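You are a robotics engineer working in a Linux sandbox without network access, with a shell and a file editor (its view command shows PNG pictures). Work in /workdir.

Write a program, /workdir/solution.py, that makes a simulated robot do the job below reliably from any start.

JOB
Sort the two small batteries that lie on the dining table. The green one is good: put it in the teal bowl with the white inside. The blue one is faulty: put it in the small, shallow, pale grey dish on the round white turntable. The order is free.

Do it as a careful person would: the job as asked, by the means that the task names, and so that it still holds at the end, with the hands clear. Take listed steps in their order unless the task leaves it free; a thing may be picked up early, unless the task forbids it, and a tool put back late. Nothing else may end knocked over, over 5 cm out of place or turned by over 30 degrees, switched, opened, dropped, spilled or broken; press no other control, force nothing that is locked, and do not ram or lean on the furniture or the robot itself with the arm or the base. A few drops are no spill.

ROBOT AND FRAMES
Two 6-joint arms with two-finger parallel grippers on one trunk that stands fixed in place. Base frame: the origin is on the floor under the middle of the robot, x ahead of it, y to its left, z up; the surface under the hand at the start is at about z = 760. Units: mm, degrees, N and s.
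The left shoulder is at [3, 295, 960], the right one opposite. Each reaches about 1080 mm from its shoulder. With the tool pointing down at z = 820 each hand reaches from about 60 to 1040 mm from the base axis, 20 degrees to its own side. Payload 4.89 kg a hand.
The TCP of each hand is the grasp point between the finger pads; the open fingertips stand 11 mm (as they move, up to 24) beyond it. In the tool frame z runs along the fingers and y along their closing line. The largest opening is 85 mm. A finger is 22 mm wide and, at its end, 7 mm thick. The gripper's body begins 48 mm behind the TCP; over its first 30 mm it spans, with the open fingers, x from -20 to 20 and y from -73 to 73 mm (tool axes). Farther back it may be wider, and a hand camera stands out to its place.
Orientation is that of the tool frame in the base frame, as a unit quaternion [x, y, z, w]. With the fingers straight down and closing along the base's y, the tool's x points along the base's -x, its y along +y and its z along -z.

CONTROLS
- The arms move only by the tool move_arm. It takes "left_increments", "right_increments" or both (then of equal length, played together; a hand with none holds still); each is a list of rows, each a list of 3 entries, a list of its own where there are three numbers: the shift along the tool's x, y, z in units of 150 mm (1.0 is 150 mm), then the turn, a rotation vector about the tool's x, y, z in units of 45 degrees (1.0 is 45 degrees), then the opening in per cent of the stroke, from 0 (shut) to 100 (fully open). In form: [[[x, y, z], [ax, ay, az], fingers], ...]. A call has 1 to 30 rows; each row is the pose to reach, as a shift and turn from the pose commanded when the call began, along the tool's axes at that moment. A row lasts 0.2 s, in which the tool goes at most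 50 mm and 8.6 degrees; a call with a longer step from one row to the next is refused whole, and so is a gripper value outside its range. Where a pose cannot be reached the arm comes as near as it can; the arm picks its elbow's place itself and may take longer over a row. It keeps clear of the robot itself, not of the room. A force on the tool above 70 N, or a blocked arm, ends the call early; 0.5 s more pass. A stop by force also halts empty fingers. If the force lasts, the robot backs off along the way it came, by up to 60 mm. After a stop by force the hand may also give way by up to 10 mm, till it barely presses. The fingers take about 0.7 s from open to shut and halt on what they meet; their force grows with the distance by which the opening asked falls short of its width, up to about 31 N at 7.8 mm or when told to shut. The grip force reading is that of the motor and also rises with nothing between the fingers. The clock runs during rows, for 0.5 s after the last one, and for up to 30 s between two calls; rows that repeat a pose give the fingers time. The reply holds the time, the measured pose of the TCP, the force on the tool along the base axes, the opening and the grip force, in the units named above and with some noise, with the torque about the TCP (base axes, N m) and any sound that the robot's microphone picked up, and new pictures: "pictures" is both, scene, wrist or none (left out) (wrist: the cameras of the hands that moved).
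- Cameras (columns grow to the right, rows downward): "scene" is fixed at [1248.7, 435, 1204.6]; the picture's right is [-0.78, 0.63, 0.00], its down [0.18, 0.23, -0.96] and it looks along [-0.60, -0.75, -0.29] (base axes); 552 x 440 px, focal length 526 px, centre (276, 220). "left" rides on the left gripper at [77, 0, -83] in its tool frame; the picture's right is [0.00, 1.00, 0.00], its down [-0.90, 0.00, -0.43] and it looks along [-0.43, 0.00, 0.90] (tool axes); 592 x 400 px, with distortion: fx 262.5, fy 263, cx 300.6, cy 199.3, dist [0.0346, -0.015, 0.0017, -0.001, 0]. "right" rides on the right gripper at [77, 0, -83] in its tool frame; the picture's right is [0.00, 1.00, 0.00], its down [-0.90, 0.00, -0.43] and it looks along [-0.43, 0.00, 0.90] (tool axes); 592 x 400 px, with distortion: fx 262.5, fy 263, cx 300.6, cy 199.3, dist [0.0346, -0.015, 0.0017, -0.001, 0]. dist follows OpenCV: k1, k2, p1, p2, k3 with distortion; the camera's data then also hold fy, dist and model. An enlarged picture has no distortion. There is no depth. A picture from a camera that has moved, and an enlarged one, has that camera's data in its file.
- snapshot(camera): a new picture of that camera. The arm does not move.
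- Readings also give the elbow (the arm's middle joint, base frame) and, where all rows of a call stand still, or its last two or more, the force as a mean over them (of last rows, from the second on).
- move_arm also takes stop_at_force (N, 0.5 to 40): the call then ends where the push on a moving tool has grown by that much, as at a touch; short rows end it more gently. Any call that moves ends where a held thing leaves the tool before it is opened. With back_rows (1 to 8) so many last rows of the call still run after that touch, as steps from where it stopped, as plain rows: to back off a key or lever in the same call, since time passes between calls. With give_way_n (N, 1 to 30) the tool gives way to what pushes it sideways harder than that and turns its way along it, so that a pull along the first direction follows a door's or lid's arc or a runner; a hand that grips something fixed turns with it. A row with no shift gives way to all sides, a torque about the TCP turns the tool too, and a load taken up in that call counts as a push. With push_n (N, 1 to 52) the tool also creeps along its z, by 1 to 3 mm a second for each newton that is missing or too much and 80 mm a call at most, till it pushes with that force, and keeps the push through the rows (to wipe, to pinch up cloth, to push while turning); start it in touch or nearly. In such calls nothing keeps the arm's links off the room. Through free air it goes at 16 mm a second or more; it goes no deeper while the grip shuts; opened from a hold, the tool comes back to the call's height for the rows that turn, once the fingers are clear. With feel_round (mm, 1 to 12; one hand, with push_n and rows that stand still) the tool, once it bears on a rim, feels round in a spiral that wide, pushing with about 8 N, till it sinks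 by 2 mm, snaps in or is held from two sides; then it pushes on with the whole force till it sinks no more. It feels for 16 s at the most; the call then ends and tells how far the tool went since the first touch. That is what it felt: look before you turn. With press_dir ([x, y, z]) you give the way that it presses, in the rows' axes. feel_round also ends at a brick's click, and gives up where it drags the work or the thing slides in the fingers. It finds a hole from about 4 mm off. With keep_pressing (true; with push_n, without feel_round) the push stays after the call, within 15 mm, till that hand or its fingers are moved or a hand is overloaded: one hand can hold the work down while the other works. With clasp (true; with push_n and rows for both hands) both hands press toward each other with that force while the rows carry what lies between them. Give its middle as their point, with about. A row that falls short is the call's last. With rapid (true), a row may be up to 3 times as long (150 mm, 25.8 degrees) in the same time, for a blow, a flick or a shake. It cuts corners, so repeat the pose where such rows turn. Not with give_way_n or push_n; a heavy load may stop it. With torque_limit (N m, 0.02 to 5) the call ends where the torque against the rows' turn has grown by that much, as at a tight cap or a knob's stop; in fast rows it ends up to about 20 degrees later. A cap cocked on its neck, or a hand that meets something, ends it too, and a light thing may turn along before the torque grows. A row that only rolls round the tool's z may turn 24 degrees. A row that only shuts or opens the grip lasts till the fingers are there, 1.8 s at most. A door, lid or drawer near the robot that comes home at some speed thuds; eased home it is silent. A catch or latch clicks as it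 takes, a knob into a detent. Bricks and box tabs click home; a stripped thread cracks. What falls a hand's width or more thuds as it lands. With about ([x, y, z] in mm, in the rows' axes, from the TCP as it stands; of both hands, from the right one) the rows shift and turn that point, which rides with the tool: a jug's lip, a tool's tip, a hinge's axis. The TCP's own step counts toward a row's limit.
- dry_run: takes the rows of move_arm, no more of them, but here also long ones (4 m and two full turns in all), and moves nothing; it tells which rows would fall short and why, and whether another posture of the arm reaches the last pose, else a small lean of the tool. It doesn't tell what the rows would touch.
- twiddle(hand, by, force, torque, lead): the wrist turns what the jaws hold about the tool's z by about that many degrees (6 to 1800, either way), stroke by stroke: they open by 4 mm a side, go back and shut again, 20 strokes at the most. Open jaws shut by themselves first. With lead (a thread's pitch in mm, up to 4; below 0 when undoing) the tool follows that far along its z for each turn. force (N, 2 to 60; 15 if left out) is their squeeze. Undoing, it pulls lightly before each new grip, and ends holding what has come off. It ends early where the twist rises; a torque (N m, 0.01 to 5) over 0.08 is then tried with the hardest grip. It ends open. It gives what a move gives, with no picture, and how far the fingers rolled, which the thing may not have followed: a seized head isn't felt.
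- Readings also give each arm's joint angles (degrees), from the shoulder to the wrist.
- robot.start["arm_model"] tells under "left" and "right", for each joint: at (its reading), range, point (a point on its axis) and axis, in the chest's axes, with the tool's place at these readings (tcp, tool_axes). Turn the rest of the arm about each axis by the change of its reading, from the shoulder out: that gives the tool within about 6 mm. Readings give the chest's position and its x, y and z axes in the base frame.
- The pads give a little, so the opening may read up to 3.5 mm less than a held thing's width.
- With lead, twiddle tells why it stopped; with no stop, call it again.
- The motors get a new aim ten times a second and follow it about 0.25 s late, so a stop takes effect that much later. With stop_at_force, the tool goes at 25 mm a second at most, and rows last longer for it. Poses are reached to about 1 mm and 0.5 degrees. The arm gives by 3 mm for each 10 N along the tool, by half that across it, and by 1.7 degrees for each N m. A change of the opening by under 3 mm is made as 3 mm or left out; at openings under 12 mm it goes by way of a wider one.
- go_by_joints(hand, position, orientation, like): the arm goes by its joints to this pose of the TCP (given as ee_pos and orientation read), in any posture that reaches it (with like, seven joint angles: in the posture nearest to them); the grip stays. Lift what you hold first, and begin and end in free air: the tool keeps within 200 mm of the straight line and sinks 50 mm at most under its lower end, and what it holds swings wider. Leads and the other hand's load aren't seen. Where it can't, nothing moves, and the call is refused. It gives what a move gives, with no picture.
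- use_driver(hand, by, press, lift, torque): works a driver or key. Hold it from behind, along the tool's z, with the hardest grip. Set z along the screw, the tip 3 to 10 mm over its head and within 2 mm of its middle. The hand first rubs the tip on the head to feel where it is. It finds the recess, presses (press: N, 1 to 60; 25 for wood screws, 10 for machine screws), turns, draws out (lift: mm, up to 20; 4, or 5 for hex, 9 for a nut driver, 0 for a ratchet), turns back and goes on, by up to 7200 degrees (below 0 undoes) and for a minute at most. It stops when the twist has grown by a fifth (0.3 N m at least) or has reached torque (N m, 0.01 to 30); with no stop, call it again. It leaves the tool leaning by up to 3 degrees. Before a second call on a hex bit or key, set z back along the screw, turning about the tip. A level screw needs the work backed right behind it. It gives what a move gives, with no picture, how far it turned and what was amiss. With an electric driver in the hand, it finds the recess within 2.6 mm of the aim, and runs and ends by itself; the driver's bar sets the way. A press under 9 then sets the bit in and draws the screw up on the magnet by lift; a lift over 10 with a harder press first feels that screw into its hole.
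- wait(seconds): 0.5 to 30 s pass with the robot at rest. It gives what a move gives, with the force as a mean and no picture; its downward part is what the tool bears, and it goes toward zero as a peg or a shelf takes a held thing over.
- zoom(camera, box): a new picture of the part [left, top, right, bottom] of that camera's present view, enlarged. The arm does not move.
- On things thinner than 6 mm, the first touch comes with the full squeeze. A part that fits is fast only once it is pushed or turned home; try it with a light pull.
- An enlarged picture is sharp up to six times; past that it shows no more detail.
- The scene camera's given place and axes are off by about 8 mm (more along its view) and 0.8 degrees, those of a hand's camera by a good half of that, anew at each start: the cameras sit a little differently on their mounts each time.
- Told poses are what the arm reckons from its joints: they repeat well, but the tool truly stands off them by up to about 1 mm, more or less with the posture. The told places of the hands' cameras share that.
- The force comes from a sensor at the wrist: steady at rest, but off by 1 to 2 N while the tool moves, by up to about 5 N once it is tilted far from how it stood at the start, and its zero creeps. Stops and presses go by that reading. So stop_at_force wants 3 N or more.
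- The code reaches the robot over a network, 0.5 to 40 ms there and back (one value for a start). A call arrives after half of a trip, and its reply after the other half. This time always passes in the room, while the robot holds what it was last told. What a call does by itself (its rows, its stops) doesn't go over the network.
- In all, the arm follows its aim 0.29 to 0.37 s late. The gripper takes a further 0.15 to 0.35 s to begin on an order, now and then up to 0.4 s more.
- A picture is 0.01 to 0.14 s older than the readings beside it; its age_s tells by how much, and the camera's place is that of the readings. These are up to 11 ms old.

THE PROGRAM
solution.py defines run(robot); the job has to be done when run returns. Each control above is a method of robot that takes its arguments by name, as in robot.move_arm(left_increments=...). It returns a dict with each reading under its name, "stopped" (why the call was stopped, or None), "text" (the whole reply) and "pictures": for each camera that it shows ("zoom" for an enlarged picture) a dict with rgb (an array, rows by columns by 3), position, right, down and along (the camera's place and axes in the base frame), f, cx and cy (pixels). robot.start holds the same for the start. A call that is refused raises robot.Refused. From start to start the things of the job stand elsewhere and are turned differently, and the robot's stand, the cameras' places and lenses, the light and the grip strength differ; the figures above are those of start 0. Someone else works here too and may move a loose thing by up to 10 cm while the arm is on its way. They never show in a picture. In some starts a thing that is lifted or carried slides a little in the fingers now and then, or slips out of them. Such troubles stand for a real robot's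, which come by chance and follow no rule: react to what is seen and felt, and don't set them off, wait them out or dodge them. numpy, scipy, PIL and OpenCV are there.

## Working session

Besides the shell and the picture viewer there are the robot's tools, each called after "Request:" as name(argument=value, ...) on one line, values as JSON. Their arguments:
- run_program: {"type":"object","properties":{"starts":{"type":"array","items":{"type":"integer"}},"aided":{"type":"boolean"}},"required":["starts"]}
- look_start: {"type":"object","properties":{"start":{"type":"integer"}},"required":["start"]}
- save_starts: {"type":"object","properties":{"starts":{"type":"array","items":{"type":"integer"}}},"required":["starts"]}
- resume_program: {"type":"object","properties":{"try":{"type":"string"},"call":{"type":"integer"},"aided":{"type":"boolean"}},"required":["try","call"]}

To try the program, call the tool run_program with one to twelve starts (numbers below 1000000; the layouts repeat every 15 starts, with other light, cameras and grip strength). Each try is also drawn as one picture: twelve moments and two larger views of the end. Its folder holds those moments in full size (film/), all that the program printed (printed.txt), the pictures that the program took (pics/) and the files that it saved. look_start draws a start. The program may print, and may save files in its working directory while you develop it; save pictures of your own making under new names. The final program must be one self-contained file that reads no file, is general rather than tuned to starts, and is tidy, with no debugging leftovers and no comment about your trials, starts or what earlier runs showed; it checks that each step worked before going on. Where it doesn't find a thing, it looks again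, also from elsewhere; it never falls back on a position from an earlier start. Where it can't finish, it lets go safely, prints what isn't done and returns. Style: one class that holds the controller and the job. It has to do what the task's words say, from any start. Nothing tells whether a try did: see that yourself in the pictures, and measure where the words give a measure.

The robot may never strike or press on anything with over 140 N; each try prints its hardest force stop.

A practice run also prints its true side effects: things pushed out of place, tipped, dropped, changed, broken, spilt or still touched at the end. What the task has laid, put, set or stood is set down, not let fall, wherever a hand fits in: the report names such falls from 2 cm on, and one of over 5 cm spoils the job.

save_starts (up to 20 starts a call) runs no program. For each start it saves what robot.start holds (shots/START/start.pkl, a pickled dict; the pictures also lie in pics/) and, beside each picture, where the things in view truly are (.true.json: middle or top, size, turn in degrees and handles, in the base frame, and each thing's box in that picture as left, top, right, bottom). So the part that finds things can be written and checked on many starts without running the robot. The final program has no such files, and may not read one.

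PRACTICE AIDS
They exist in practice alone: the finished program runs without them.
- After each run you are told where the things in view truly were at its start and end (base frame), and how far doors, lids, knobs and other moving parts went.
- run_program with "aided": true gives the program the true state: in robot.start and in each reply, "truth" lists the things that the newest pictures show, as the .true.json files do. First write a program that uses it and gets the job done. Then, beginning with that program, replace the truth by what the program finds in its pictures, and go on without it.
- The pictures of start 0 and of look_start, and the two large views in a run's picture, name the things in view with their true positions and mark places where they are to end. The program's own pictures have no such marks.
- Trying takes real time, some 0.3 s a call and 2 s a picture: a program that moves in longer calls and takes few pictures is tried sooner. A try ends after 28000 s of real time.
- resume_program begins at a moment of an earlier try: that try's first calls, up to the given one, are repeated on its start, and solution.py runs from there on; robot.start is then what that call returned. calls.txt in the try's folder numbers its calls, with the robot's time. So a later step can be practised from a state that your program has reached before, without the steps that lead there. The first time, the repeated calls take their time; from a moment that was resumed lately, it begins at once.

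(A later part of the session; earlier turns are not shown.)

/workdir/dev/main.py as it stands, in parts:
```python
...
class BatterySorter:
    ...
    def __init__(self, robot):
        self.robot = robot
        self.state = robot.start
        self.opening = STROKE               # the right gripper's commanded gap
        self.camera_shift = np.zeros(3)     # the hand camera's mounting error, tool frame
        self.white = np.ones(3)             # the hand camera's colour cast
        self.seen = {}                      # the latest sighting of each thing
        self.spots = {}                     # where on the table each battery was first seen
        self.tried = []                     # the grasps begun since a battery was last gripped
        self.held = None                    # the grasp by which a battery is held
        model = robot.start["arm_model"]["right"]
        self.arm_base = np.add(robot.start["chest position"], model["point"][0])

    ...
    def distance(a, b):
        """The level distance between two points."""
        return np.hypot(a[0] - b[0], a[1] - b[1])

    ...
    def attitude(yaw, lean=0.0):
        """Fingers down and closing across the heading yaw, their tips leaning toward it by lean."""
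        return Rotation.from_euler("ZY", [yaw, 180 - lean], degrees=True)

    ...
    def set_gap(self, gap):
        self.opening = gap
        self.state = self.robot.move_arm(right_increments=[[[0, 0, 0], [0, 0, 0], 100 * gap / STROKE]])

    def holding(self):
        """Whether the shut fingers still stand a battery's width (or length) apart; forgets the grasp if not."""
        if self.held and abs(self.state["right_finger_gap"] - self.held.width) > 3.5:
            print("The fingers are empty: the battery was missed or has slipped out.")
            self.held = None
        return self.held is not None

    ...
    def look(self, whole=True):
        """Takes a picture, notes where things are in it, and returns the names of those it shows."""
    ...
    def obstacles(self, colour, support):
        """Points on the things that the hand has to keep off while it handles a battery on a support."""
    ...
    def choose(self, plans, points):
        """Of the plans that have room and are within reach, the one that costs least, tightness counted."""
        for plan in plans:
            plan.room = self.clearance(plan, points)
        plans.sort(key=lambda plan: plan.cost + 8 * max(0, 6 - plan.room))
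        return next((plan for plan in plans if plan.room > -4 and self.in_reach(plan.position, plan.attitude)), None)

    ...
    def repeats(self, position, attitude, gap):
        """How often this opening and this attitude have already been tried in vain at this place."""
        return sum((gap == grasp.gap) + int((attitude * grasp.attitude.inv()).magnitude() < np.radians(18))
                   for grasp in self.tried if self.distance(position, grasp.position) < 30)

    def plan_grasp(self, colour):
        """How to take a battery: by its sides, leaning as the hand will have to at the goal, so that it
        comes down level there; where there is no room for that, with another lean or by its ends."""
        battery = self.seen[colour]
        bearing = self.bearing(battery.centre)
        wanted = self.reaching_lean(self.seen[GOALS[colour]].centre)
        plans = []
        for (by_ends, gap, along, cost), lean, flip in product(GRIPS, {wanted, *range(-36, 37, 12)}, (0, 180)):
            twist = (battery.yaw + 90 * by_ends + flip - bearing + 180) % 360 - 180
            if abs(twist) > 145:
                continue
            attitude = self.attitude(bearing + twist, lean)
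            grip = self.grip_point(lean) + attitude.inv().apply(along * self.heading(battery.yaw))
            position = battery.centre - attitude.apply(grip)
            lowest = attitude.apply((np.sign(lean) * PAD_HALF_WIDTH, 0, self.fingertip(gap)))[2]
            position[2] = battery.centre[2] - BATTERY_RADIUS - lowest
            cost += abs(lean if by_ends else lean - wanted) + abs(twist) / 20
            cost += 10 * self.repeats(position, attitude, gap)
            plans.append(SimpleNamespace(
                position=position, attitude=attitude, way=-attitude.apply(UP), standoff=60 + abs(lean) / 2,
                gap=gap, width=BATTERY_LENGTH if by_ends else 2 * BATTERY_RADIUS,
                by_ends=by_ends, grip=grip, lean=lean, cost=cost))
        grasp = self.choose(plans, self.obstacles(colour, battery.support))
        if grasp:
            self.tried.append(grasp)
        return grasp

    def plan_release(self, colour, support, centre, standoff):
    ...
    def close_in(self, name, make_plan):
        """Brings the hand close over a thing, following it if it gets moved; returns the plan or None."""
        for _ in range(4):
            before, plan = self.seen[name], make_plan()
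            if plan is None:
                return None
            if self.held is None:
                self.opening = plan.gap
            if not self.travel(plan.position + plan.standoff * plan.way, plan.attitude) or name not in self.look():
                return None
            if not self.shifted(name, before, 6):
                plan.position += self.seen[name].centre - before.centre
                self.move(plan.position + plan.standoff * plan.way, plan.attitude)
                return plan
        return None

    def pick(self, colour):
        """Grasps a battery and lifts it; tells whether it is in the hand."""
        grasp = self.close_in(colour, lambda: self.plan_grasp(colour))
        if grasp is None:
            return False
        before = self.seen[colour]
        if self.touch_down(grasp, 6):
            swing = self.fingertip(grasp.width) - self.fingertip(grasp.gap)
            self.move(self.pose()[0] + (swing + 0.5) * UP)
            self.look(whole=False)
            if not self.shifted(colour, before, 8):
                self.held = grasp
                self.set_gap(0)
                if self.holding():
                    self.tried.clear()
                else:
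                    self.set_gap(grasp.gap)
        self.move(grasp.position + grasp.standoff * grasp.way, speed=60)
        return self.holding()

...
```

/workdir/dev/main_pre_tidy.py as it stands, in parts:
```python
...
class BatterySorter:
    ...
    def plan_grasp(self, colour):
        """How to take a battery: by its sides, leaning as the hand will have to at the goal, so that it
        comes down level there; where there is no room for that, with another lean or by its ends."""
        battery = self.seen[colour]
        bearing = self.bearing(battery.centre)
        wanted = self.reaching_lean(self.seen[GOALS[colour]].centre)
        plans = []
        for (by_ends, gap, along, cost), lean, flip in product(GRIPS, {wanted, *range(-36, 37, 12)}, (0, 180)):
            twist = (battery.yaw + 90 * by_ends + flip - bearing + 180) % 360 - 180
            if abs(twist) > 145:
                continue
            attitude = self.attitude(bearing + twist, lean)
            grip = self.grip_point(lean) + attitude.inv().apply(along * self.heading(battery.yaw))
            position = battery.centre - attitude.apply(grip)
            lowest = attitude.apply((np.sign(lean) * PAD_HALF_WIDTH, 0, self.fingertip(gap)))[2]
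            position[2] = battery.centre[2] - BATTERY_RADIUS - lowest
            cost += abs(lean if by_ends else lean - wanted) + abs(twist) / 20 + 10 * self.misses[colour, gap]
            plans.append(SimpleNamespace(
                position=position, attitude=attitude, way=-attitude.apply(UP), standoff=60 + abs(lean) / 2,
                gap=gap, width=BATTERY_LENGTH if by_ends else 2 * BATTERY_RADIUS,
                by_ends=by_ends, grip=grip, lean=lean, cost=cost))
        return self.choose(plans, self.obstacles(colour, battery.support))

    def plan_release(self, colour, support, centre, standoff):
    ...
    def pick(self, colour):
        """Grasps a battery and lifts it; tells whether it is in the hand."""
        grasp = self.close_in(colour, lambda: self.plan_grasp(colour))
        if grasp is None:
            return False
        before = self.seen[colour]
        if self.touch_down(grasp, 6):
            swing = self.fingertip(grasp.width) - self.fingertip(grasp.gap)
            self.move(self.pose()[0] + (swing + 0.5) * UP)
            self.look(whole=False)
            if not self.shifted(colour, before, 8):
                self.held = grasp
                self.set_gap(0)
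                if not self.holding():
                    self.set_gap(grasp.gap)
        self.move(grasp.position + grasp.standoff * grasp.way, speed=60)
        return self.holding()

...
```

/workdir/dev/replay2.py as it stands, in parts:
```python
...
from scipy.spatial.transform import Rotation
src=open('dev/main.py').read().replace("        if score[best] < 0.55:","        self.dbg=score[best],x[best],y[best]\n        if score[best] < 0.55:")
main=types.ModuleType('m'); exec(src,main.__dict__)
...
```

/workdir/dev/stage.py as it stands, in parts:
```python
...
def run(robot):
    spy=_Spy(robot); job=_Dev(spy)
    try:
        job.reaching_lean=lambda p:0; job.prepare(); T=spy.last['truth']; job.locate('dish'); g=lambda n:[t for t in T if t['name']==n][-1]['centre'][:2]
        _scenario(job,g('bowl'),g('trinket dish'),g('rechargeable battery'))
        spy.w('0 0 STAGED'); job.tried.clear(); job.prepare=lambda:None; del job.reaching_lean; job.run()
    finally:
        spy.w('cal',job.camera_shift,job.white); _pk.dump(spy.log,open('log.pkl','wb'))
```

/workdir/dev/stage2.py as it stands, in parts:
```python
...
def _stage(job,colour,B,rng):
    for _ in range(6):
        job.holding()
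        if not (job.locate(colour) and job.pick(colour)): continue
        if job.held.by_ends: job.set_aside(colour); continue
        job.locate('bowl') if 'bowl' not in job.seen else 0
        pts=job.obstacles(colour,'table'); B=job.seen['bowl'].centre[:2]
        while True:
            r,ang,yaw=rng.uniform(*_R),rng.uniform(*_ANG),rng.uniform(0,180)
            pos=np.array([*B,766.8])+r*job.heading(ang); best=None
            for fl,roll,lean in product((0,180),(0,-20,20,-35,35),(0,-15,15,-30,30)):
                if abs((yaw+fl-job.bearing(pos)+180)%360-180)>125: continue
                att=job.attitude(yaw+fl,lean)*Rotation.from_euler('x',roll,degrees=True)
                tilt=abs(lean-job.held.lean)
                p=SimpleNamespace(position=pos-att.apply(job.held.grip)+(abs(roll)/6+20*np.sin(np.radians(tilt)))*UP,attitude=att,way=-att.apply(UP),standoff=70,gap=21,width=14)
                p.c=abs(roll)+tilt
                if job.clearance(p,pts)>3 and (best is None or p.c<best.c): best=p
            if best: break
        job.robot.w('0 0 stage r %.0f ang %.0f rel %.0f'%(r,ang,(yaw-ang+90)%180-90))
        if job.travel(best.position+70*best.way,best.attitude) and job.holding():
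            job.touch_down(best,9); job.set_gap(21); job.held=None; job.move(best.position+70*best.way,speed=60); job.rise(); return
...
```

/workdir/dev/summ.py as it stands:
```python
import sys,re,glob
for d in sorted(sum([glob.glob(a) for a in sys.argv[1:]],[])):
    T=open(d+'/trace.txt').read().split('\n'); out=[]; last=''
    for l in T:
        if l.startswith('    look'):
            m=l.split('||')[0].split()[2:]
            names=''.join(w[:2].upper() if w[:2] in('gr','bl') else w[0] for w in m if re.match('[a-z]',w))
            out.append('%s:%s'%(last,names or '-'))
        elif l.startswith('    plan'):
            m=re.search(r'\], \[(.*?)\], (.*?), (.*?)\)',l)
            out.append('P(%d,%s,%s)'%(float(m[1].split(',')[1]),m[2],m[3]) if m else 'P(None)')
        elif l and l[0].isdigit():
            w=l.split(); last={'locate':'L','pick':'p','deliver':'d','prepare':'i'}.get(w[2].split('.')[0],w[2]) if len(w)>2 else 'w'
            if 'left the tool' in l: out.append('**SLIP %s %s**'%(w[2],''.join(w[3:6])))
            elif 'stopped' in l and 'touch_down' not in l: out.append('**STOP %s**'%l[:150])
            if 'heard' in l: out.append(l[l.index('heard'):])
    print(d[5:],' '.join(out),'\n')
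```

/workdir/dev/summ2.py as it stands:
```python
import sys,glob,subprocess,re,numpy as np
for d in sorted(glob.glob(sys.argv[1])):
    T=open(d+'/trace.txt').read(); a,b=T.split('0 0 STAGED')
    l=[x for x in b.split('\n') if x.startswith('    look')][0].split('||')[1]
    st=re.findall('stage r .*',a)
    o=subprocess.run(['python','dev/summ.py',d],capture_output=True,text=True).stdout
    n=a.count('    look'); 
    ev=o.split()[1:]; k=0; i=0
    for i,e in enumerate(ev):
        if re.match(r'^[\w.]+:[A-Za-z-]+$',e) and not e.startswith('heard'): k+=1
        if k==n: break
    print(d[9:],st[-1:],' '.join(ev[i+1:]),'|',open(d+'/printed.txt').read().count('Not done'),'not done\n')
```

```bash
cd /workdir && sed -n '/STAGED/,$p' runs/018_start344/trace.txt | grep -E "look|plan|left the tool" | cut -c1-200 | sed -n 1,30p | sed 's/ tr\[.*//'; python - <<'EOF'
import re
for s in ('332','340'):
    T=open(f'/workdir/runs/018_start{s}/trace.txt').read().split('\n'); last=None; li=0
    for i,l in enumerate(T):
        m=re.search(r'TRUE.*bo\[(.*?), (.*?),',l)
        if m:
            p=(int(m[1]),int(m[2]))
            if last and abs(p[0]-last[0])+abs(p[1]-last[1])>10: print(s,last,'->',p); print('\n'.join(x[:130] for x in T[li+1:i]))
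            last=p; li=i
EOF
```

```text
    look 9 blue[551, -236, 767]/79/table bowl[602, -318, 771] || TRUE re[742, -106, 767]/-45/0 bo[601, -318, 791]/-45/0 re[550, -237, 767]/-99/72
    plan ([551.0, -233.0, 785.0], [80.0, 24.0, 180.0], 38, 7.6)
    look 10 blue[552, -236, 767]/80/table bowl[601, -319, 771] || TRUE re[742, -106, 767]/-45/0 bo[601, -318, 791]/-45/0 re[550, -237, 767]/-99/72
    look 11 blue[552, -236, 767]/81/table || TRUE re[742, -106, 767]/-45/0 bo[601, -318, 791]/-45/0 re[550, -237, 767]/-99/72
60 97.5 pick [557.1, -204.8, 851.0] gap 0.0 F [-0.6, 0.1, 0.9] stopped in row 7 (right hand): the held thing left the tool; the commanded pose is now the measured one  
    look 12 blue[560, -218, 767]/82/table bowl[601, -318, 771] || TRUE re[742, -106, 767]/-45/0 bo[601, -318, 791]/-45/0 re[559, -218, 767]/-97/144
    plan ([560.0, -216.0, 785.0], [82.0, 12.0, 180.0], 38, 20.1)
    look 13 blue[560, -219, 767]/82/table bowl[599, -323, 771] || TRUE re[742, -106, 767]/-45/0 bo[601, -318, 791]/-45/0 re[559, -218, 767]/-97/144
    look 14 blue[561, -218, 767]/83/table || TRUE re[742, -106, 767]/-45/0 bo[601, -318, 791]/-45/0 re[559, -218, 767]/-97/144
78 123.5 pick [562.7, -203.3, 848.5] gap 0.0 F [0.0, 0.5, 0.3] stopped in row 7 (right hand): the held thing left the tool; the commanded pose is now the measured one  
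    look 15 blue[554, -203, 767]/-89/table bowl[601, -319, 771] || TRUE re[742, -106, 767]/-45/0 bo[601, -318, 791]/-45/0 re[554, -203, 767]/-89/72
    plan ([554.0, -204.0, 785.0], [-90.0, 12.0, -180.0], 38, 19.8)
    look 16 blue[553, -196, 767]/-89/table bowl[599, -316, 771] green[746, -103, 767]/-47/table || TRUE re[742, -106, 767]/-45/0 bo[601, -318, 791]/-45/0 re[554, -203, 767]/-89/72
    plan ([553.0, -195.0, 785.0], [90.0, 12.0, -180.0], 38, 46.3)
    look 17 blue[555, -204, 767]/-89/table bowl[599, -324, 771] || TRUE re[742, -106, 767]/-45/0 bo[601, -318, 791]/-45/0 re[554, -203, 767]/-89/72
    plan ([555.0, -202.0, 786.0], [91.0, 12.0, 180.0], 28, 47.4)
    look 18 blue[555, -204, 767]/-89/table bowl[601, -323, 771] || TRUE re[742, -106, 767]/-45/0 bo[601, -318, 791]/-45/0 re[554, -203, 767]/-89/72
    look 19 blue[556, -202, 767]/-88/table || TRUE re[742, -106, 767]/-45/0 bo[601, -318, 791]/-45/0 re[554, -203, 767]/-89/72
115 165.3 pick [555.0, -188.8, 850.3] gap 0.0 F [-0.4, 0.2, 0.6] stopped in row 7 (right hand): the held thing left the tool; the commanded pose is now the measured one  
    look 20 blue[581, -191, 767]/79/table bowl[601, -319, 771] || TRUE re[742, -106, 767]/-45/0 bo[601, -318, 791]/-45/0 re[580, -191, 767]/-100/72
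    plan ([580.0, -192.0, 785.0], [-100.0, 12.0, -180.0], 38, 19.9)
    look 21 blue[580, -185, 767]/80/table bowl[599, -316, 771] || TRUE re[742, -106, 767]/-45/0 bo[601, -318, 791]/-45/0 re[580, -191, 767]/-100/72
    plan ([580.0, -183.0, 785.0], [80.0, 12.0, 180.0], 38, 52.3)
    look 22 blue[581, -192, 767]/80/table bowl[599, -323, 771] || TRUE re[742, -106, 767]/-45/0 bo[601, -318, 791]/-45/0 re[580, -191, 767]/-100/72
    plan ([581.0, -191.0, 786.0], [80.0, 12.0, 180.0], 28, 51.9)
    look 23 blue[581, -192, 767]/80/table bowl[602, -321, 771] || TRUE re[742, -106, 767]/-45/0 bo[601, -318, 791]/-45/0 re[580, -191, 767]/-100/72
    look 24 blue[582, -191, 767]/80/table || TRUE re[742, -106, 767]/-45/0 bo[601, -318, 791]/-45/0 re[580, -191, 767]/-100/72
    plan ([997.0, -258.0, 823.0], [-170.0, 12.0, -180.0], 25.6, 8.2)
    look 25 dish[998, -256, 805] || TRUE re[742, -106, 767]/-45/0 bo[601, -318, 791]/-45/0 re[998, -257, 844]/10/79
    look 26 dish[1000, -256, 805] || TRUE re[742, -106, 767]/-45/0 bo[601, -318, 791]/-45/0 re[997, -256, 806]/10/79
332 (601, -318) -> (547, -330)
    plan ([627.0, -193.0, 783.0], [155.0, 0.0, -180.0], 38, 5.3)
11 17.9 _stage.pick.close_in.travel [627.3, -193.1, 899.8] gap 38.0 F [-0.4, 0.3, 0.1]   
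12 21.2 _stage.pick.close_in.travel [628.2, -193.9, 842.9] gap 38.0 F [-0.3, 0.0, 0.2]   
340 (636, -283) -> (717, -274)
    plan ([648.0, -182.0, 785.0], [127.0, 24.0, 180.0], 38, 8.1)
38 55.9 pick.close_in.travel [630.7, -159.0, 900.5] gap 38.4 F [0.2, 0.0, 0.1]   
39 58.7 pick.close_in.travel [630.7, -158.0, 851.3] gap 38.4 F [0.5, -0.3, -0.4]   
```

```bash
cd /workdir && python - <<'EOF'
p='dev/main.py'
s=open(p).read()
def rep(a,b):
    global s
    assert s.count(a)==1,a
    s=s.replace(a,b)
rep("        self.tried = []                     # the grasps begun since a battery was last gripped\n",
    "        self.failed = []                    # the plans that came to nothing since a battery was last gripped\n")
rep('''        return sum((gap == grasp.gap) + int((attitude * grasp.attitude.inv()).magnitude() < np.radians(18))
                   for grasp in self.tried if self.distance(position, grasp.position) < 30)
''','''        return sum((gap == plan.gap) + int((attitude * plan.attitude.inv()).magnitude() < np.radians(18))
                   for plan in self.failed if self.distance(position, plan.position) < 30)
''')
rep("""        grasp = self.choose(plans, self.obstacles(colour, battery.support))
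        if grasp:
            self.tried.append(grasp)
        return grasp
""","""        return self.choose(plans, self.obstacles(colour, battery.support))
""")
rep("""plan.attitude) or name not in self.look():
                return None
""","""plan.attitude) or name not in self.look():
                break
""")
rep("""                return plan
        return None
""","""                return plan
        self.failed.append(plan)
        return None
""")
rep("""                if self.holding():
                    self.tried.clear()
                else:
                    self.set_gap(grasp.gap)
""","""                if not self.holding():
                    self.set_gap(grasp.gap)
        self.failed = [] if self.held else self.failed + [grasp]
""")
open(p,'w').write(s)
EOF
sed -i 's/job.tried.clear()/job.failed.clear()/' dev/stage.py dev/stage2.py
awk 'length>120{print FILENAME": "FNR": "length}' dev/main.py; sed -n '/def repeats/,$p' dev/main.py
(cat dev/main.py dev/hook.py; echo '_R=(72,90); _ANG=(30,130); _PBLUE=0.5'; sed 's/rng.uniform(\*_ANG),rng.uniform(0,180)/rng.uniform(*_ANG),0; yaw=ang+90+rng.uniform(-35,35)/' dev/stage2.py) > solution.py && python -c "import solution"
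```

```text
    def repeats(self, position, attitude, gap):
        """How often this opening and this attitude have already been tried in vain at this place."""
        return sum((gap == plan.gap) + int((attitude * plan.attitude.inv()).magnitude() < np.radians(18))
                   for plan in self.failed if self.distance(position, plan.position) < 30)

    def plan_grasp(self, colour):
        """How to take a battery: by its sides, leaning as the hand will have to at the goal, so that it
        comes down level there; where there is no room for that, with another lean or by its ends."""
        battery = self.seen[colour]
        bearing = self.bearing(battery.centre)
        wanted = self.reaching_lean(self.seen[GOALS[colour]].centre)
        plans = []
        for (by_ends, gap, along, cost), lean, flip in product(GRIPS, {wanted, *range(-36, 37, 12)}, (0, 180)):
            twist = (battery.yaw + 90 * by_ends + flip - bearing + 180) % 360 - 180
            if abs(twist) > 145:
                continue
            attitude = self.attitude(bearing + twist, lean)
            grip = self.grip_point(lean) + attitude.inv().apply(along * self.heading(battery.yaw))
            position = battery.centre - attitude.apply(grip)
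            lowest = attitude.apply((np.sign(lean) * PAD_HALF_WIDTH, 0, self.fingertip(gap)))[2]
            position[2] = battery.centre[2] - BATTERY_RADIUS - lowest
            cost += abs(lean if by_ends else lean - wanted) + abs(twist) / 20
            cost += 10 * self.repeats(position, attitude, gap)
            plans.append(SimpleNamespace(
                position=position, attitude=attitude, way=-attitude.apply(UP), standoff=60 + abs(lean) / 2,
                gap=gap, width=BATTERY_LENGTH if by_ends else 2 * BATTERY_RADIUS,
                by_ends=by_ends, grip=grip, lean=lean, cost=cost))
        return self.choose(plans, self.obstacles(colour, battery.support))

    def plan_release(self, colour, support, centre, standoff):
        """How to set the held battery down at a point, as nearly level as the arm's reach allows."""
        held = self.held
        plans = []
        for lean, twist in product(range(-24, 49, 4), (0, 45, -45, 90, -90)):
            yaw = self.bearing(centre) + twist
            attitude = self.attitude(yaw, lean)
            tilt = 0 if held.by_ends else lean - held.lean
            # A tilted battery touches with one end, which has to land near the middle or the dish would tip.
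            offset = np.sin(np.radians(tilt)) * BATTERY_LENGTH * 0.43 * (np.sign(tilt) * UP + self.heading(yaw))
            position = centre + offset - attitude.apply(held.grip)
            plans.append(SimpleNamespace(
                position=position, attitude=attitude, way=UP, standoff=standoff, gap=held.width + 12,
                width=held.width, cost=abs(tilt) + abs(lean) / 2 + abs(twist) / 2))
        return self.choose(plans, self.obstacles(colour, support))

    # ---------------------------------------------------------------- the job

    def shifted(self, name, before, tolerance):
        """Whether the latest sighting of a thing differs from an earlier one."""
        now = self.seen[name]
        turn = abs((now.yaw - before.yaw + 90) % 180 - 90) if name in GOALS else 0
        return self.distance(now.centre, before.centre) > tolerance or turn > 2 * tolerance

    def close_in(self, name, make_plan):
        """Brings the hand close over a thing, following it if it gets moved; returns the plan or None."""
        for _ in range(4):
            before, plan = self.seen[name], make_plan()
            if plan is None:
                return None
            if self.held is None:
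                self.opening = plan.gap
            if not self.travel(plan.position + plan.standoff * plan.way, plan.attitude) or name not in self.look():
                break
            if not self.shifted(name, before, 6):
                plan.position += self.seen[name].centre - before.centre
                self.move(plan.position + plan.standoff * plan.way, plan.attitude)
                return plan
        self.failed.append(plan)
        return None

    def pick(self, colour):
        """Grasps a battery and lifts it; tells whether it is in the hand."""
        grasp = self.close_in(colour, lambda: self.plan_grasp(colour))
        if grasp is None:
            return False
        before = self.seen[colour]
        if self.touch_down(grasp, 6):
            swing = self.fingertip(grasp.width) - self.fingertip(grasp.gap)
            self.move(self.pose()[0] + (swing + 0.5) * UP)
            self.look(whole=False)
            if not self.shifted(colour, before, 8):
                self.held = grasp
                self.set_gap(0)
                if not self.holding():
                    self.set_gap(grasp.gap)
        self.failed = [] if self.held else self.failed + [grasp]
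        self.move(grasp.position + grasp.standoff * grasp.way, speed=60)
        return self.holding()

    def set_down(self, plan, goal=None, must_see=False):
        """Lowers the held battery till it touches, and lets go unless the touch comes too early or the goal
        has moved; with must_see, the goal also has to be made out from down there."""
        before = self.seen.get(goal)
        arrived = self.touch_down(plan, 14 if goal else 30) and self.holding()
        if arrived and goal:
            arrived = (goal in self.look() or not must_see) and not self.shifted(goal, before, 15)
        if arrived:
            self.set_gap(plan.gap)
            self.held = None
        self.move(plan.position + plan.standoff * plan.way, speed=60)
        return arrived

    def set_aside(self, colour):
        """Lays the held battery on the table where there is most room: where a battery lay, or halfway between."""
        points = self.obstacles(colour, "table")
        spots = [(a + b) / 2 for a, b in combinations_with_replacement(self.spots.values(), 2)]
        for spot in sorted(spots, key=lambda spot: -self.distance(points.T, spot).min()):
            plan = self.holding() and self.plan_release(colour, "table", spot, 50)
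            if plan and self.travel(plan.position + plan.standoff * plan.way, plan.attitude):
                self.set_down(plan)

    def deliver(self, colour):
        """Carries the held battery to its goal and sets it down there, or else back on the table."""
        goal = GOALS[colour]
        depth = ROUND_THINGS[goal].edge - ROUND_THINGS[goal].floor
        for attempt in range(3):
            if not self.holding() or self.held.by_ends or attempt and not self.locate(goal):
                break
            plan = self.close_in(goal, lambda: self.plan_release(colour, goal, self.seen[goal].centre, depth + 15))
            if plan and self.holding():
                self.set_down(plan, goal, must_see=attempt == 0)    # a leaning hand may see the rim too flat
        self.set_aside(colour)
        self.seen[colour].centre = self.pose()[0]       # the search for it begins under the hand

    def sort(self, colour):
        """Gets one battery into its goal; tells whether it has been seen lying there."""
        goal = GOALS[colour]
        if goal not in self.seen and not self.locate(goal):
            return False
        for _ in range(MAX_PICKS):
            if self.holding() or not self.locate(colour):
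                return False
            if self.seen[colour].support == goal:
                return True
            if self.pick(colour):
                self.deliver(colour)
        return False

    def prepare(self):
        """Clears the idle arm away, calibrates the camera and takes a first look at the table."""
        if not self.park_left_arm():
            print("The left arm stopped short of its parking place.")
        if not any(self.travel(*pose) and self.calibrate_camera() for pose in self.survey_poses()):
            print("The finger pads could not be made out: the camera is used as it is given.")
        self.look()

    def withdraw(self):
        """Lowers a battery that is still held till it touches, lets go, and lifts the hand clear."""
        if self.holding():
            x, y, _ = self.pose()[0]
            self.move((x, y, TABLE_Z), speed=15, stop_at_force=3)
            self.set_gap(self.held.width + 12)
        self.rise()

    def run(self):
        """Sorts both batteries, then goes over both once more to see that they are where they belong."""
        done = dict.fromkeys(GOALS, False)
        try:
            self.prepare()
            for colour in (*GOALS, *GOALS):
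                done[colour] = self.sort(colour)
        except self.robot.Refused as refusal:
            print(f"The robot refused a call: {refusal}")
        self.withdraw()
        for colour, goal in GOALS.items():
            print(f"Done: the {colour} battery is in the {goal}." if done[colour] else
                  f"Not done: the {colour} battery was not seen in the {goal}.")


def run(robot):
    BatterySorter(robot).run()
```

Request:
run_program(starts=[349,351,352,353,355,357,359,360], aided=true)

```text
start 349: the program ran to its end; ended at 201 s after 112 calls; force stops 0; side effects: none; picture: runs/019_start349/film.png
truly, at the start (base frame, mm): rechargeable battery middle [777.0, -70.0, 767.0], turned -45.0 degrees; bowl middle [637.0, -283.0, 791.0], turned -45.0 degrees; rechargeable battery middle [662.0, -116.0, 767.0], turned -140.0 degrees; trinket dish middle [1033.0, -221.0, 810.0], turned -115.0 degrees
truly, at the end (base frame, mm): rechargeable battery middle [824.0, -93.0, 767.0], turned 0.0 degrees; bowl middle [637.0, -283.0, 791.0], turned -45.0 degrees; rechargeable battery middle [662.0, -116.0, 767.0], turned -140.0 degrees; trinket dish middle [1033.0, -221.0, 810.0], turned -115.0 degrees; pepper shaker middle [1005.0, -110.0, 821.0], turned 45.0 degrees; wooden word block middle [1141.0, -83.0, 816.0], turned 179.0 degrees; lazy susan turntable middle [1135.0, -180.0, 786.0], turned to -70.0 degrees (shut 0.0, open 360.0); jar candle middle [1164.0, -248.0, 844.0], turned -115.0 degrees; glass teapot lid middle [1011.0, -445.0, 862.0], turned -45.0 degrees; glass teapot middle [1010.0, -457.0, 807.0], turned 85.0 degrees
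truly, parts that move: lazy susan turntable turns from 0 (shut) to 360 (open) degrees: -70 at the start, -70 to -70 on the way, -70 at the end
Not done: the blue battery was not seen in the dish.
Not done: the green battery was not seen in the bowl.

start 351: the program ran to its end; ended at 264 s after 176 calls; force stops 0; side effects: none; picture: runs/019_start351/film.png
truly, at the start (base frame, mm): rechargeable battery middle [777.0, -70.0, 767.0], turned -45.0 degrees; bowl middle [637.0, -283.0, 791.0], turned -45.0 degrees; rechargeable battery middle [521.0, -62.0, 767.0], turned 117.0 degrees; trinket dish middle [1033.0, -221.0, 810.0], turned -115.0 degrees
truly, at the end (base frame, mm): rechargeable battery middle [636.0, -284.0, 771.0], turned -167.0 degrees; bowl middle [637.0, -285.0, 791.0], turned -48.0 degrees; rechargeable battery middle [1035.0, -221.0, 805.0], turned 11.0 degrees; trinket dish middle [1034.0, -221.0, 810.0], turned -115.0 degrees; glass teapot lid middle [1011.0, -445.0, 862.0], turned -45.0 degrees; pepper shaker middle [1004.0, -110.0, 821.0], turned 45.0 degrees; glass teapot middle [1010.0, -457.0, 807.0], turned 85.0 degrees
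truly, parts that move: lazy susan turntable turns from 0 (shut) to 360 (open) degrees: -70 at the start, -70 to -69.8 on the way, -69.8 at the end
The fingers are empty: the battery was missed or has slipped out.
The fingers are empty: the battery was missed or has slipped out.
The fingers are empty: the battery was missed or has slipped out.
The fingers are empty: the battery was missed or has slipped out.
Done: the blue battery is in the dish.
Done: the green battery is in the bowl.

start 352: the program ran to its end; ended at 192 s after 118 calls; force stops 0; side effects: none; picture: runs/019_start352/film.png
truly, at the start (base frame, mm): rechargeable battery middle [742.0, -105.0, 767.0], turned -45.0 degrees; bowl middle [601.0, -318.0, 791.0], turned -45.0 degrees; rechargeable battery middle [575.0, -173.0, 767.0], turned 148.0 degrees; trinket dish middle [998.0, -256.0, 810.0], turned -115.0 degrees; glass teapot lid middle [976.0, -480.0, 862.0], turned -45.0 degrees
truly, at the end (base frame, mm): rechargeable battery middle [601.0, -317.0, 771.0], turned 11.0 degrees; bowl middle [601.0, -318.0, 791.0], turned -45.0 degrees; rechargeable battery middle [997.0, -259.0, 805.0], turned -170.0 degrees; trinket dish middle [998.0, -256.0, 810.0], turned -115.0 degrees; glass teapot lid middle [976.0, -480.0, 862.0], turned -45.0 degrees; pepper shaker middle [969.0, -146.0, 821.0], turned 45.0 degrees
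truly, parts that move: lazy susan turntable turns from 0 (shut) to 360 (open) degrees: -70 at the start, -70 to -69.9 on the way, -69.9 at the end
Done: the blue battery is in the dish.
Done: the green battery is in the bowl.

start 353: the program ran to its end; ended at 181 s after 117 calls; force stops 0; side effects: none; picture: runs/019_start353/film.png
truly, at the start (base frame, mm): rechargeable battery middle [742.0, -106.0, 767.0], turned -45.0 degrees; bowl middle [601.0, -318.0, 791.0], turned -45.0 degrees; rechargeable battery middle [532.0, -175.0, 767.0], turned 31.0 degrees; trinket dish middle [998.0, -256.0, 810.0], turned -115.0 degrees; glass teapot lid middle [976.0, -481.0, 862.0], turned -45.0 degrees
truly, at the end (base frame, mm): rechargeable battery middle [602.0, -318.0, 771.0], turned 11.0 degrees; bowl middle [601.0, -318.0, 791.0], turned -45.0 degrees; rechargeable battery middle [997.0, -257.0, 805.0], turned -170.0 degrees; trinket dish middle [997.0, -256.0, 810.0], turned -115.0 degrees; glass teapot lid middle [976.0, -481.0, 862.0], turned -45.0 degrees; pepper shaker middle [969.0, -146.0, 821.0], turned 45.0 degrees; glass teapot middle [975.0, -493.0, 807.0], turned 85.0 degrees
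truly, parts that move: lazy susan turntable turns from 0 (shut) to 360 (open) degrees: -70 at the start, -70.1 to -70 on the way, -70.1 at the end
Done: the blue battery is in the dish.
Done: the green battery is in the bowl.

start 355: the program ran to its end; ended at 226 s after 157 calls; force stops 0; side effects: none; picture: runs/019_start355/film.png
truly, at the start (base frame, mm): rechargeable battery middle [777.0, -70.0, 767.0], turned -45.0 degrees; bowl middle [636.0, -283.0, 791.0], turned -45.0 degrees; rechargeable battery middle [572.0, -170.0, 767.0], turned -19.0 degrees; trinket dish middle [1033.0, -221.0, 810.0], turned -115.0 degrees
truly, at the end (base frame, mm): rechargeable battery middle [629.0, -283.0, 771.0], turned 13.0 degrees; bowl middle [630.0, -283.0, 791.0], turned -39.0 degrees; rechargeable battery middle [1032.0, -221.0, 805.0], turned -169.0 degrees; trinket dish middle [1033.0, -222.0, 810.0], turned -115.0 degrees; glass teapot lid middle [1011.0, -445.0, 862.0], turned -45.0 degrees; pepper shaker middle [1004.0, -111.0, 821.0], turned 45.0 degrees
truly, parts that move: lazy susan turntable turns from 0 (shut) to 360 (open) degrees: -70 at the start, -70 to -69.7 on the way, -69.8 at the end
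Done: the blue battery is in the dish.
Done: the green battery is in the bowl.

start 357: the program ran to its end; ended at 178 s after 118 calls; force stops 0; side effects: none; picture: runs/019_start357/film.png
truly, at the start (base frame, mm): rechargeable battery middle [777.0, -70.0, 767.0], turned -45.0 degrees; bowl middle [637.0, -283.0, 791.0], turned -45.0 degrees; rechargeable battery middle [573.0, -197.0, 767.0], turned 134.0 degrees; trinket dish middle [1033.0, -221.0, 810.0], turned -115.0 degrees
truly, at the end (base frame, mm): rechargeable battery middle [634.0, -284.0, 771.0], turned -166.0 degrees; bowl middle [637.0, -283.0, 791.0], turned -45.0 degrees; rechargeable battery middle [1032.0, -222.0, 805.0], turned -168.0 degrees; trinket dish middle [1033.0, -221.0, 810.0], turned -115.0 degrees; glass teapot lid middle [1011.0, -445.0, 862.0], turned -45.0 degrees; pepper shaker middle [1005.0, -110.0, 821.0], turned 45.0 degrees; glass teapot middle [1010.0, -457.0, 807.0], turned 85.0 degrees
truly, parts that move: lazy susan turntable turns from 0 (shut) to 360 (open) degrees: -70 at the start, -70.1 to -70 on the way, -70.1 at the end
Done: the blue battery is in the dish.
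Done: the green battery is in the bowl.

start 359: the program ran to its end; ended at 258 s after 164 calls; force stops 0; side effects: none; picture: runs/019_start359/film.png
truly, at the start (base frame, mm): rechargeable battery middle [742.0, -105.0, 767.0], turned -45.0 degrees; bowl middle [601.0, -318.0, 791.0], turned -45.0 degrees; rechargeable battery middle [542.0, -182.0, 767.0], turned -65.0 degrees; trinket dish middle [998.0, -256.0, 810.0], turned -115.0 degrees
truly, at the end (base frame, mm): rechargeable battery middle [601.0, -319.0, 771.0], turned -169.0 degrees; bowl middle [601.0, -318.0, 791.0], turned -45.0 degrees; rechargeable battery middle [997.0, -255.0, 805.0], turned -170.0 degrees; trinket dish middle [998.0, -256.0, 810.0], turned -115.0 degrees; glass teapot lid middle [976.0, -480.0, 862.0], turned -45.0 degrees; pepper shaker middle [969.0, -145.0, 821.0], turned 45.0 degrees; glass teapot middle [975.0, -493.0, 807.0], turned 85.0 degrees
truly, parts that move: lazy susan turntable turns from 0 (shut) to 360 (open) degrees: -70 at the start, -70.1 to -70 on the way, -70.1 at the end
The fingers are empty: the battery was missed or has slipped out.
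The fingers are empty: the battery was missed or has slipped out.
Done: the blue battery is in the dish.
Done: the green battery is in the bowl.

start 360: the program ran to its end; ended at 160 s after 99 calls; force stops 0; side effects: none; picture: runs/019_start360/film.png
truly, at the start (base frame, mm): rechargeable battery middle [742.0, -105.0, 767.0], turned -45.0 degrees; bowl middle [601.0, -318.0, 791.0], turned -45.0 degrees; rechargeable battery middle [471.0, -180.0, 767.0], turned -160.0 degrees; trinket dish middle [998.0, -256.0, 810.0], turned -115.0 degrees
truly, at the end (base frame, mm): rechargeable battery middle [605.0, -319.0, 771.0], turned -169.0 degrees; bowl middle [601.0, -318.0, 791.0], turned -45.0 degrees; rechargeable battery middle [997.0, -256.0, 805.0], turned -170.0 degrees; trinket dish middle [997.0, -256.0, 810.0], turned -115.0 degrees; glass teapot lid middle [976.0, -480.0, 862.0], turned -45.0 degrees; pepper shaker middle [969.0, -145.0, 821.0], turned 45.0 degrees; glass teapot middle [975.0, -493.0, 807.0], turned 85.0 degrees
truly, parts that move: lazy susan turntable turns from 0 (shut) to 360 (open) degrees: -70 at the start, -70.1 to -70 on the way, -70.1 at the end
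Done: the blue battery is in the dish.
Done: the green battery is in the bowl.
```

```bash
cd /workdir && cp dev/main.py solution.py; python dev/summ2.py 'runs/019*'
```

```text
Traceback (most recent call last):
  File "/workdir/dev/summ2.py", line 4, in <module>
    l=[x for x in b.split('\n') if x.startswith('    look')][0].split('||')[1]
      ~~~~~~~~~~~~~~~~~~~~~~~~~~~~~~~~~~~~~~~~~~~~~~~~~~~~~~^^^
IndexError: list index out of range
```

```bash
cd /workdir && cut -c1-330 runs/019_start349/trace.txt | sed 's/|| TRUE.*//' | sed -n 1,48p; echo ...; tail -8 runs/019_start349/trace.txt | cut -c1-250; python dev/summ2.py 'runs/019_start3[56]*'
```

```text
1 2.1 prepare.park_left_arm [588.8, -449.8, 1060.1] gap 85.1 F [0.2, 0.2, -0.1]   
2 4.5 prepare.park_left_arm [588.8, -449.8, 1060.1] gap 85.1 F [0.1, -0.2, -0.3]   
3 7.0 prepare.travel [559.8, -220.2, 1089.9] gap 85.1 F [0.0, 0.0, 0.3]   
    look 1 blue[665, -119, 767]/40/table bowl[640, -287, 771] dish[1038, -229, 805] green[781, -74, 767]/-44/table turntable[1139, -185, 801] 
6 11.1 locate.travel [924.1, -251.8, 980.0] gap 85.1 F [-1.3, 1.4, -0.5]   
    look 2 dish[1037, -223, 805] 
8 14.1 _stage.locate.travel [781.7, -73.7, 981.1] gap 85.1 F [0.1, -0.1, 0.3]   
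    look 3 dish[1037, -226, 805] green[780, -70, 767]/-45/table 
    plan ([780.0, -70.0, 783.0], [135.0, 0.0, 180.0], 38, 58.5)
11 17.5 _stage.pick.close_in.travel [780.6, -70.3, 899.9] gap 38.5 F [0.1, 0.6, 0.6]   
12 20.8 _stage.pick.close_in.travel [780.6, -70.2, 842.5] gap 38.5 F [0.0, 0.1, 0.6]   
    look 4 blue[661, -118, 767]/40/table green[777, -72, 767]/-44/table 
14 22.4 _stage.pick.close_in [777.1, -71.9, 842.7] gap 38.5 F [0.2, 0.6, 0.0]   
15 25.7 _stage.pick.touch_down [776.9, -71.7, 791.4] gap 38.5 F [0.1, 0.5, 0.6]   
16 27.7 _stage.pick.touch_down [777.1, -72.1, 782.8] gap 38.5 F [-0.2, 0.5, 1.0] stopped in row 7 (right hand): the force on the tool changed by as much as was asked; the commanded pose now l  
17 28.8 _stage.pick [777.2, -72.3, 785.0] gap 38.5 F [0.0, 0.3, 0.4]   
    look 5 blue[675, -106, 767]/43/table green[850, -105, 767]/-39/table 
19 31.2 _stage.pick [777.0, -70.8, 842.5] gap 38.5 F [-0.2, 0.3, -0.3]   
20 32.8 _stage.locate.travel.rise [777.2, -70.8, 899.9] gap 38.5 F [0.1, 0.8, -0.3]   
21 35.7 _stage.locate.travel [849.2, -104.3, 980.3] gap 38.5 F [-0.2, 1.1, -0.6]   
    look 6 dish[1036, -225, 805] green[851, -104, 767]/-42/table 
    plan ([851.0, -104.0, 783.0], [138.0, 0.0, -180.0], 38, 72.0)
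24 39.0 _stage.pick.close_in.travel [851.6, -104.4, 900.4] gap 38.5 F [0.0, 0.9, 0.3]   
25 42.3 _stage.pick.close_in.travel [851.4, -104.0, 843.3] gap 38.5 F [0.0, 0.3, 1.0]   
    look 7 green[849, -105, 767]/-43/table 
27 43.9 _stage.pick.close_in [848.4, -105.8, 842.5] gap 38.5 F [0.5, 0.7, 0.3]   
28 47.1 _stage.pick.touch_down [848.4, -105.6, 791.0] gap 38.5 F [0.2, 0.7, 0.7]   
29 49.0 _stage.pick.touch_down [848.7, -105.7, 782.9] gap 38.1 F [0.7, 0.7, 1.1] stopped in row 7 (right hand): the force on the tool changed by as much as was asked; the commanded pose now l  
30 50.1 _stage.pick [848.5, -105.2, 785.2] gap 38.5 F [0.3, 0.6, 0.6]   
    look 8 green[849, -104, 767]/-42/table 
32 51.7 _stage.pick.set_gap [848.5, -105.3, 785.1] gap 14.1 F [0.2, 0.8, 0.6]   
33 53.6 _stage.pick [848.3, -105.3, 842.4] gap 14.1 F [0.3, 0.3, -0.2]   
0 0 stage r 82 ang 48 rel -87
34 55.3 _stage.travel.rise [848.2, -105.3, 899.8] gap 14.1 F [0.2, 0.1, -0.6]   
35 59.2 _stage.travel [770.6, -160.0, 899.8] gap 13.7 F [-0.1, -0.4, 0.6]   
36 64.8 _stage.locate.travel [847.6, -103.8, 980.1] gap 13.7 F [-0.5, 0.3, -0.4]   
    look 9 dish[1037, -225, 805] 
38 68.5 _stage.locate.travel [558.9, -219.1, 1089.2] gap 13.7 F [0.4, 0.6, -0.1]   
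    look 10 blue[665, -119, 767]/39/table bowl[640, -287, 771] 
40 71.3 _stage.locate.travel [720.7, -199.3, 1049.9] gap 13.7 F [-0.3, 0.2, 0.1]   
    look 11 blue[664, -118, 767]/40/table bowl[638, -285, 771] dish[1041, -228, 805] 
42 73.8 _stage.locate.travel [849.9, -240.4, 1010.6] gap 13.7 F [-1.2, 1.3, -0.2]   
    look 12  
44 77.8 _stage.locate.travel [460.2, -148.6, 1050.7] gap 13.3 F [-0.2, 0.1, 0.0]   
    look 13 bowl[640, -288, 771] 
46 81.0 _stage.locate.travel [619.8, -370.3, 1091.5] gap 13.3 F [0.0, 0.5, -0.1]   
    look 14 blue[670, -116, 767]/41/table bowl[640, -285, 771] 
48 84.7 _stage.locate.travel [698.5, -39.1, 1089.4] gap 13.3 F [0.0, 0.0, -0.2]   
...
    look 44 dish[1036, -228, 805] || TRUE re[817, -90, 1023]/0/47 bo[637, -283, 791]/-45/0 re[662, -116, 767]/-140/0 tr[1033, -221, 810]/-115/0
0 0 STAGED
108 185.8 withdraw [829.8, -89.7, 959.8] gap 13.3 F [-0.8, 1.4, 0.0]   
109 192.5 withdraw [830.5, -90.5, 869.9] gap 13.3 F [-0.4, 0.9, 0.3]   
110 197.6 withdraw [830.6, -90.7, 809.4] gap 13.3 F [-0.7, 1.2, 0.5] stopped in row 23 (right hand): the force on the tool changed by as much as was asked; the commanded pose now   
111 198.6 withdraw.set_gap [830.5, -90.7, 809.3] gap 25.9 F [-0.6, 1.2, 0.6]   
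112 200.7 withdraw.rise [829.6, -90.5, 900.7] gap 25.9 F [-1.0, 1.4, -0.3]   
cal [ 0. -2. -4.] [1.049483   0.987502   0.96165895]
start351 ['stage r 76 ang 58 rel -73'] L:BLbGR P(24,38,100.0) p:BL p:BL P(24,25.6,6.2) d:d d:d L:BLd L:b L:BLb L:BLb L:BLd L:b L:b L:bGR P(-36,28,-1.3) p:bGR P(-36,68,-0.1) p:bGR p:b P(0,61.0,100.0) **SLIP deliver.set_aside.travel [517.9,-66.5,857.0]** L:bGR P(0,38,100.0) p:GR p:GR P(0,25.6,4.7) **SLIP deliver.close_in.travel.rise [525.5,-63.4,900.1]** heard: thud L:bGR P(0,38,100.0) p:GR p:GR P(0,25.6,4.7) d:b d:b L:bGR L:BLd L:bGR | 0 not done

start352 ['stage r 85 ang 69 rel -76'] L:BLbGR P(12,38,40.5) p:BL p:BL P(12,25.6,8.2) d:d d:d L:BLd L:b L:BLbGR P(-36,68,9.0) p:bGR p:bGR P(0,61.0,100.0) L:dGR P(0,38,100.0) p:GR p:GR P(0,25.6,4.8) d:b d:b L:bGR L:BLd L:bGR | 0 not done

start353 ['stage r 84 ang 68 rel 78'] L:BLb P(-12,68,11.1) p:BLb p:b P(0,61.0,56.3) L:BLbGR P(12,38,25.2) p:BLGR p:BLGR P(12,25.6,8.2) d:d d:d L:BLd L:BLdGR P(0,38,100.0) p:GR p:GR P(0,25.6,4.8) d:b d:b L:bGR L:BLd L:bGR | 0 not done

start355 ['stage r 82 ang 55 rel 75'] L:b L:bGR L:bGR L:d L:b L:bGR L:BLbGR P(-36,68,-0.7) p:BLb p:b P(0,61.0,40.6) L:BLbGR P(20,38,59.4) p:BLGR p:BLGR P(20,25.6,7.4) d:d P(24,25.6,7.4) d:d d:d L:BLd L:dGR P(0,38,100.0) p:GR p:GR P(0,25.6,4.8) d:b d:b L:bGR L:BLd L:bGR | 0 not done

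start357 ['stage r 78 ang 61 rel -86'] L:BLb P(24,38,41.8) p:BLb p:BL P(24,25.6,6.2) d:d d:d L:BLd L:BLd L:BLbGR P(-24,68,9.8) p:bGR p:b P(0,61.0,100.0) L:dGR P(0,38,100.0) p:GR p:GR P(0,25.6,4.8) d:b d:b L:bGR L:BLd L:bGR | 0 not done

start359 ['stage r 81 ang 108 rel 66'] L:BLbGR P(12,38,19.8) p:BLGR p:BLGR **SLIP pick [547.9,-192.4,848.4]** L:BLbGR P(12,38,19.8) p:BLb p:BL **SLIP pick [553.8,-198.0,849.3]** L:BLbGR P(12,38,19.8) p:BLb p:BL P(12,25.6,8.2) d:d d:d L:BLd L:bGR P(-24,68,5.6) p:bGR p:bGR L:bGR P(24,68,5.6) p:bGR p:GR P(0,61.0,100.0) L:dGR P(0,38,100.0) p:GR p:GR P(0,25.6,4.8) d:b d:b L:bGR L:BLd L:bGR | 0 not done

start360 ['stage r 75 ang 69 rel 59'] L:BLbGR P(12,38,68.1) p:BL p:BL P(12,25.6,8.2) d:d d:d L:BLd L:b L:BLbGR P(-36,68,2.4) p:bGR P(36,28,4.7) p:GR p:- P(4,25.6,6.3) d:b d:b L:bGR L:BLd L:bGR | 0 not done
```

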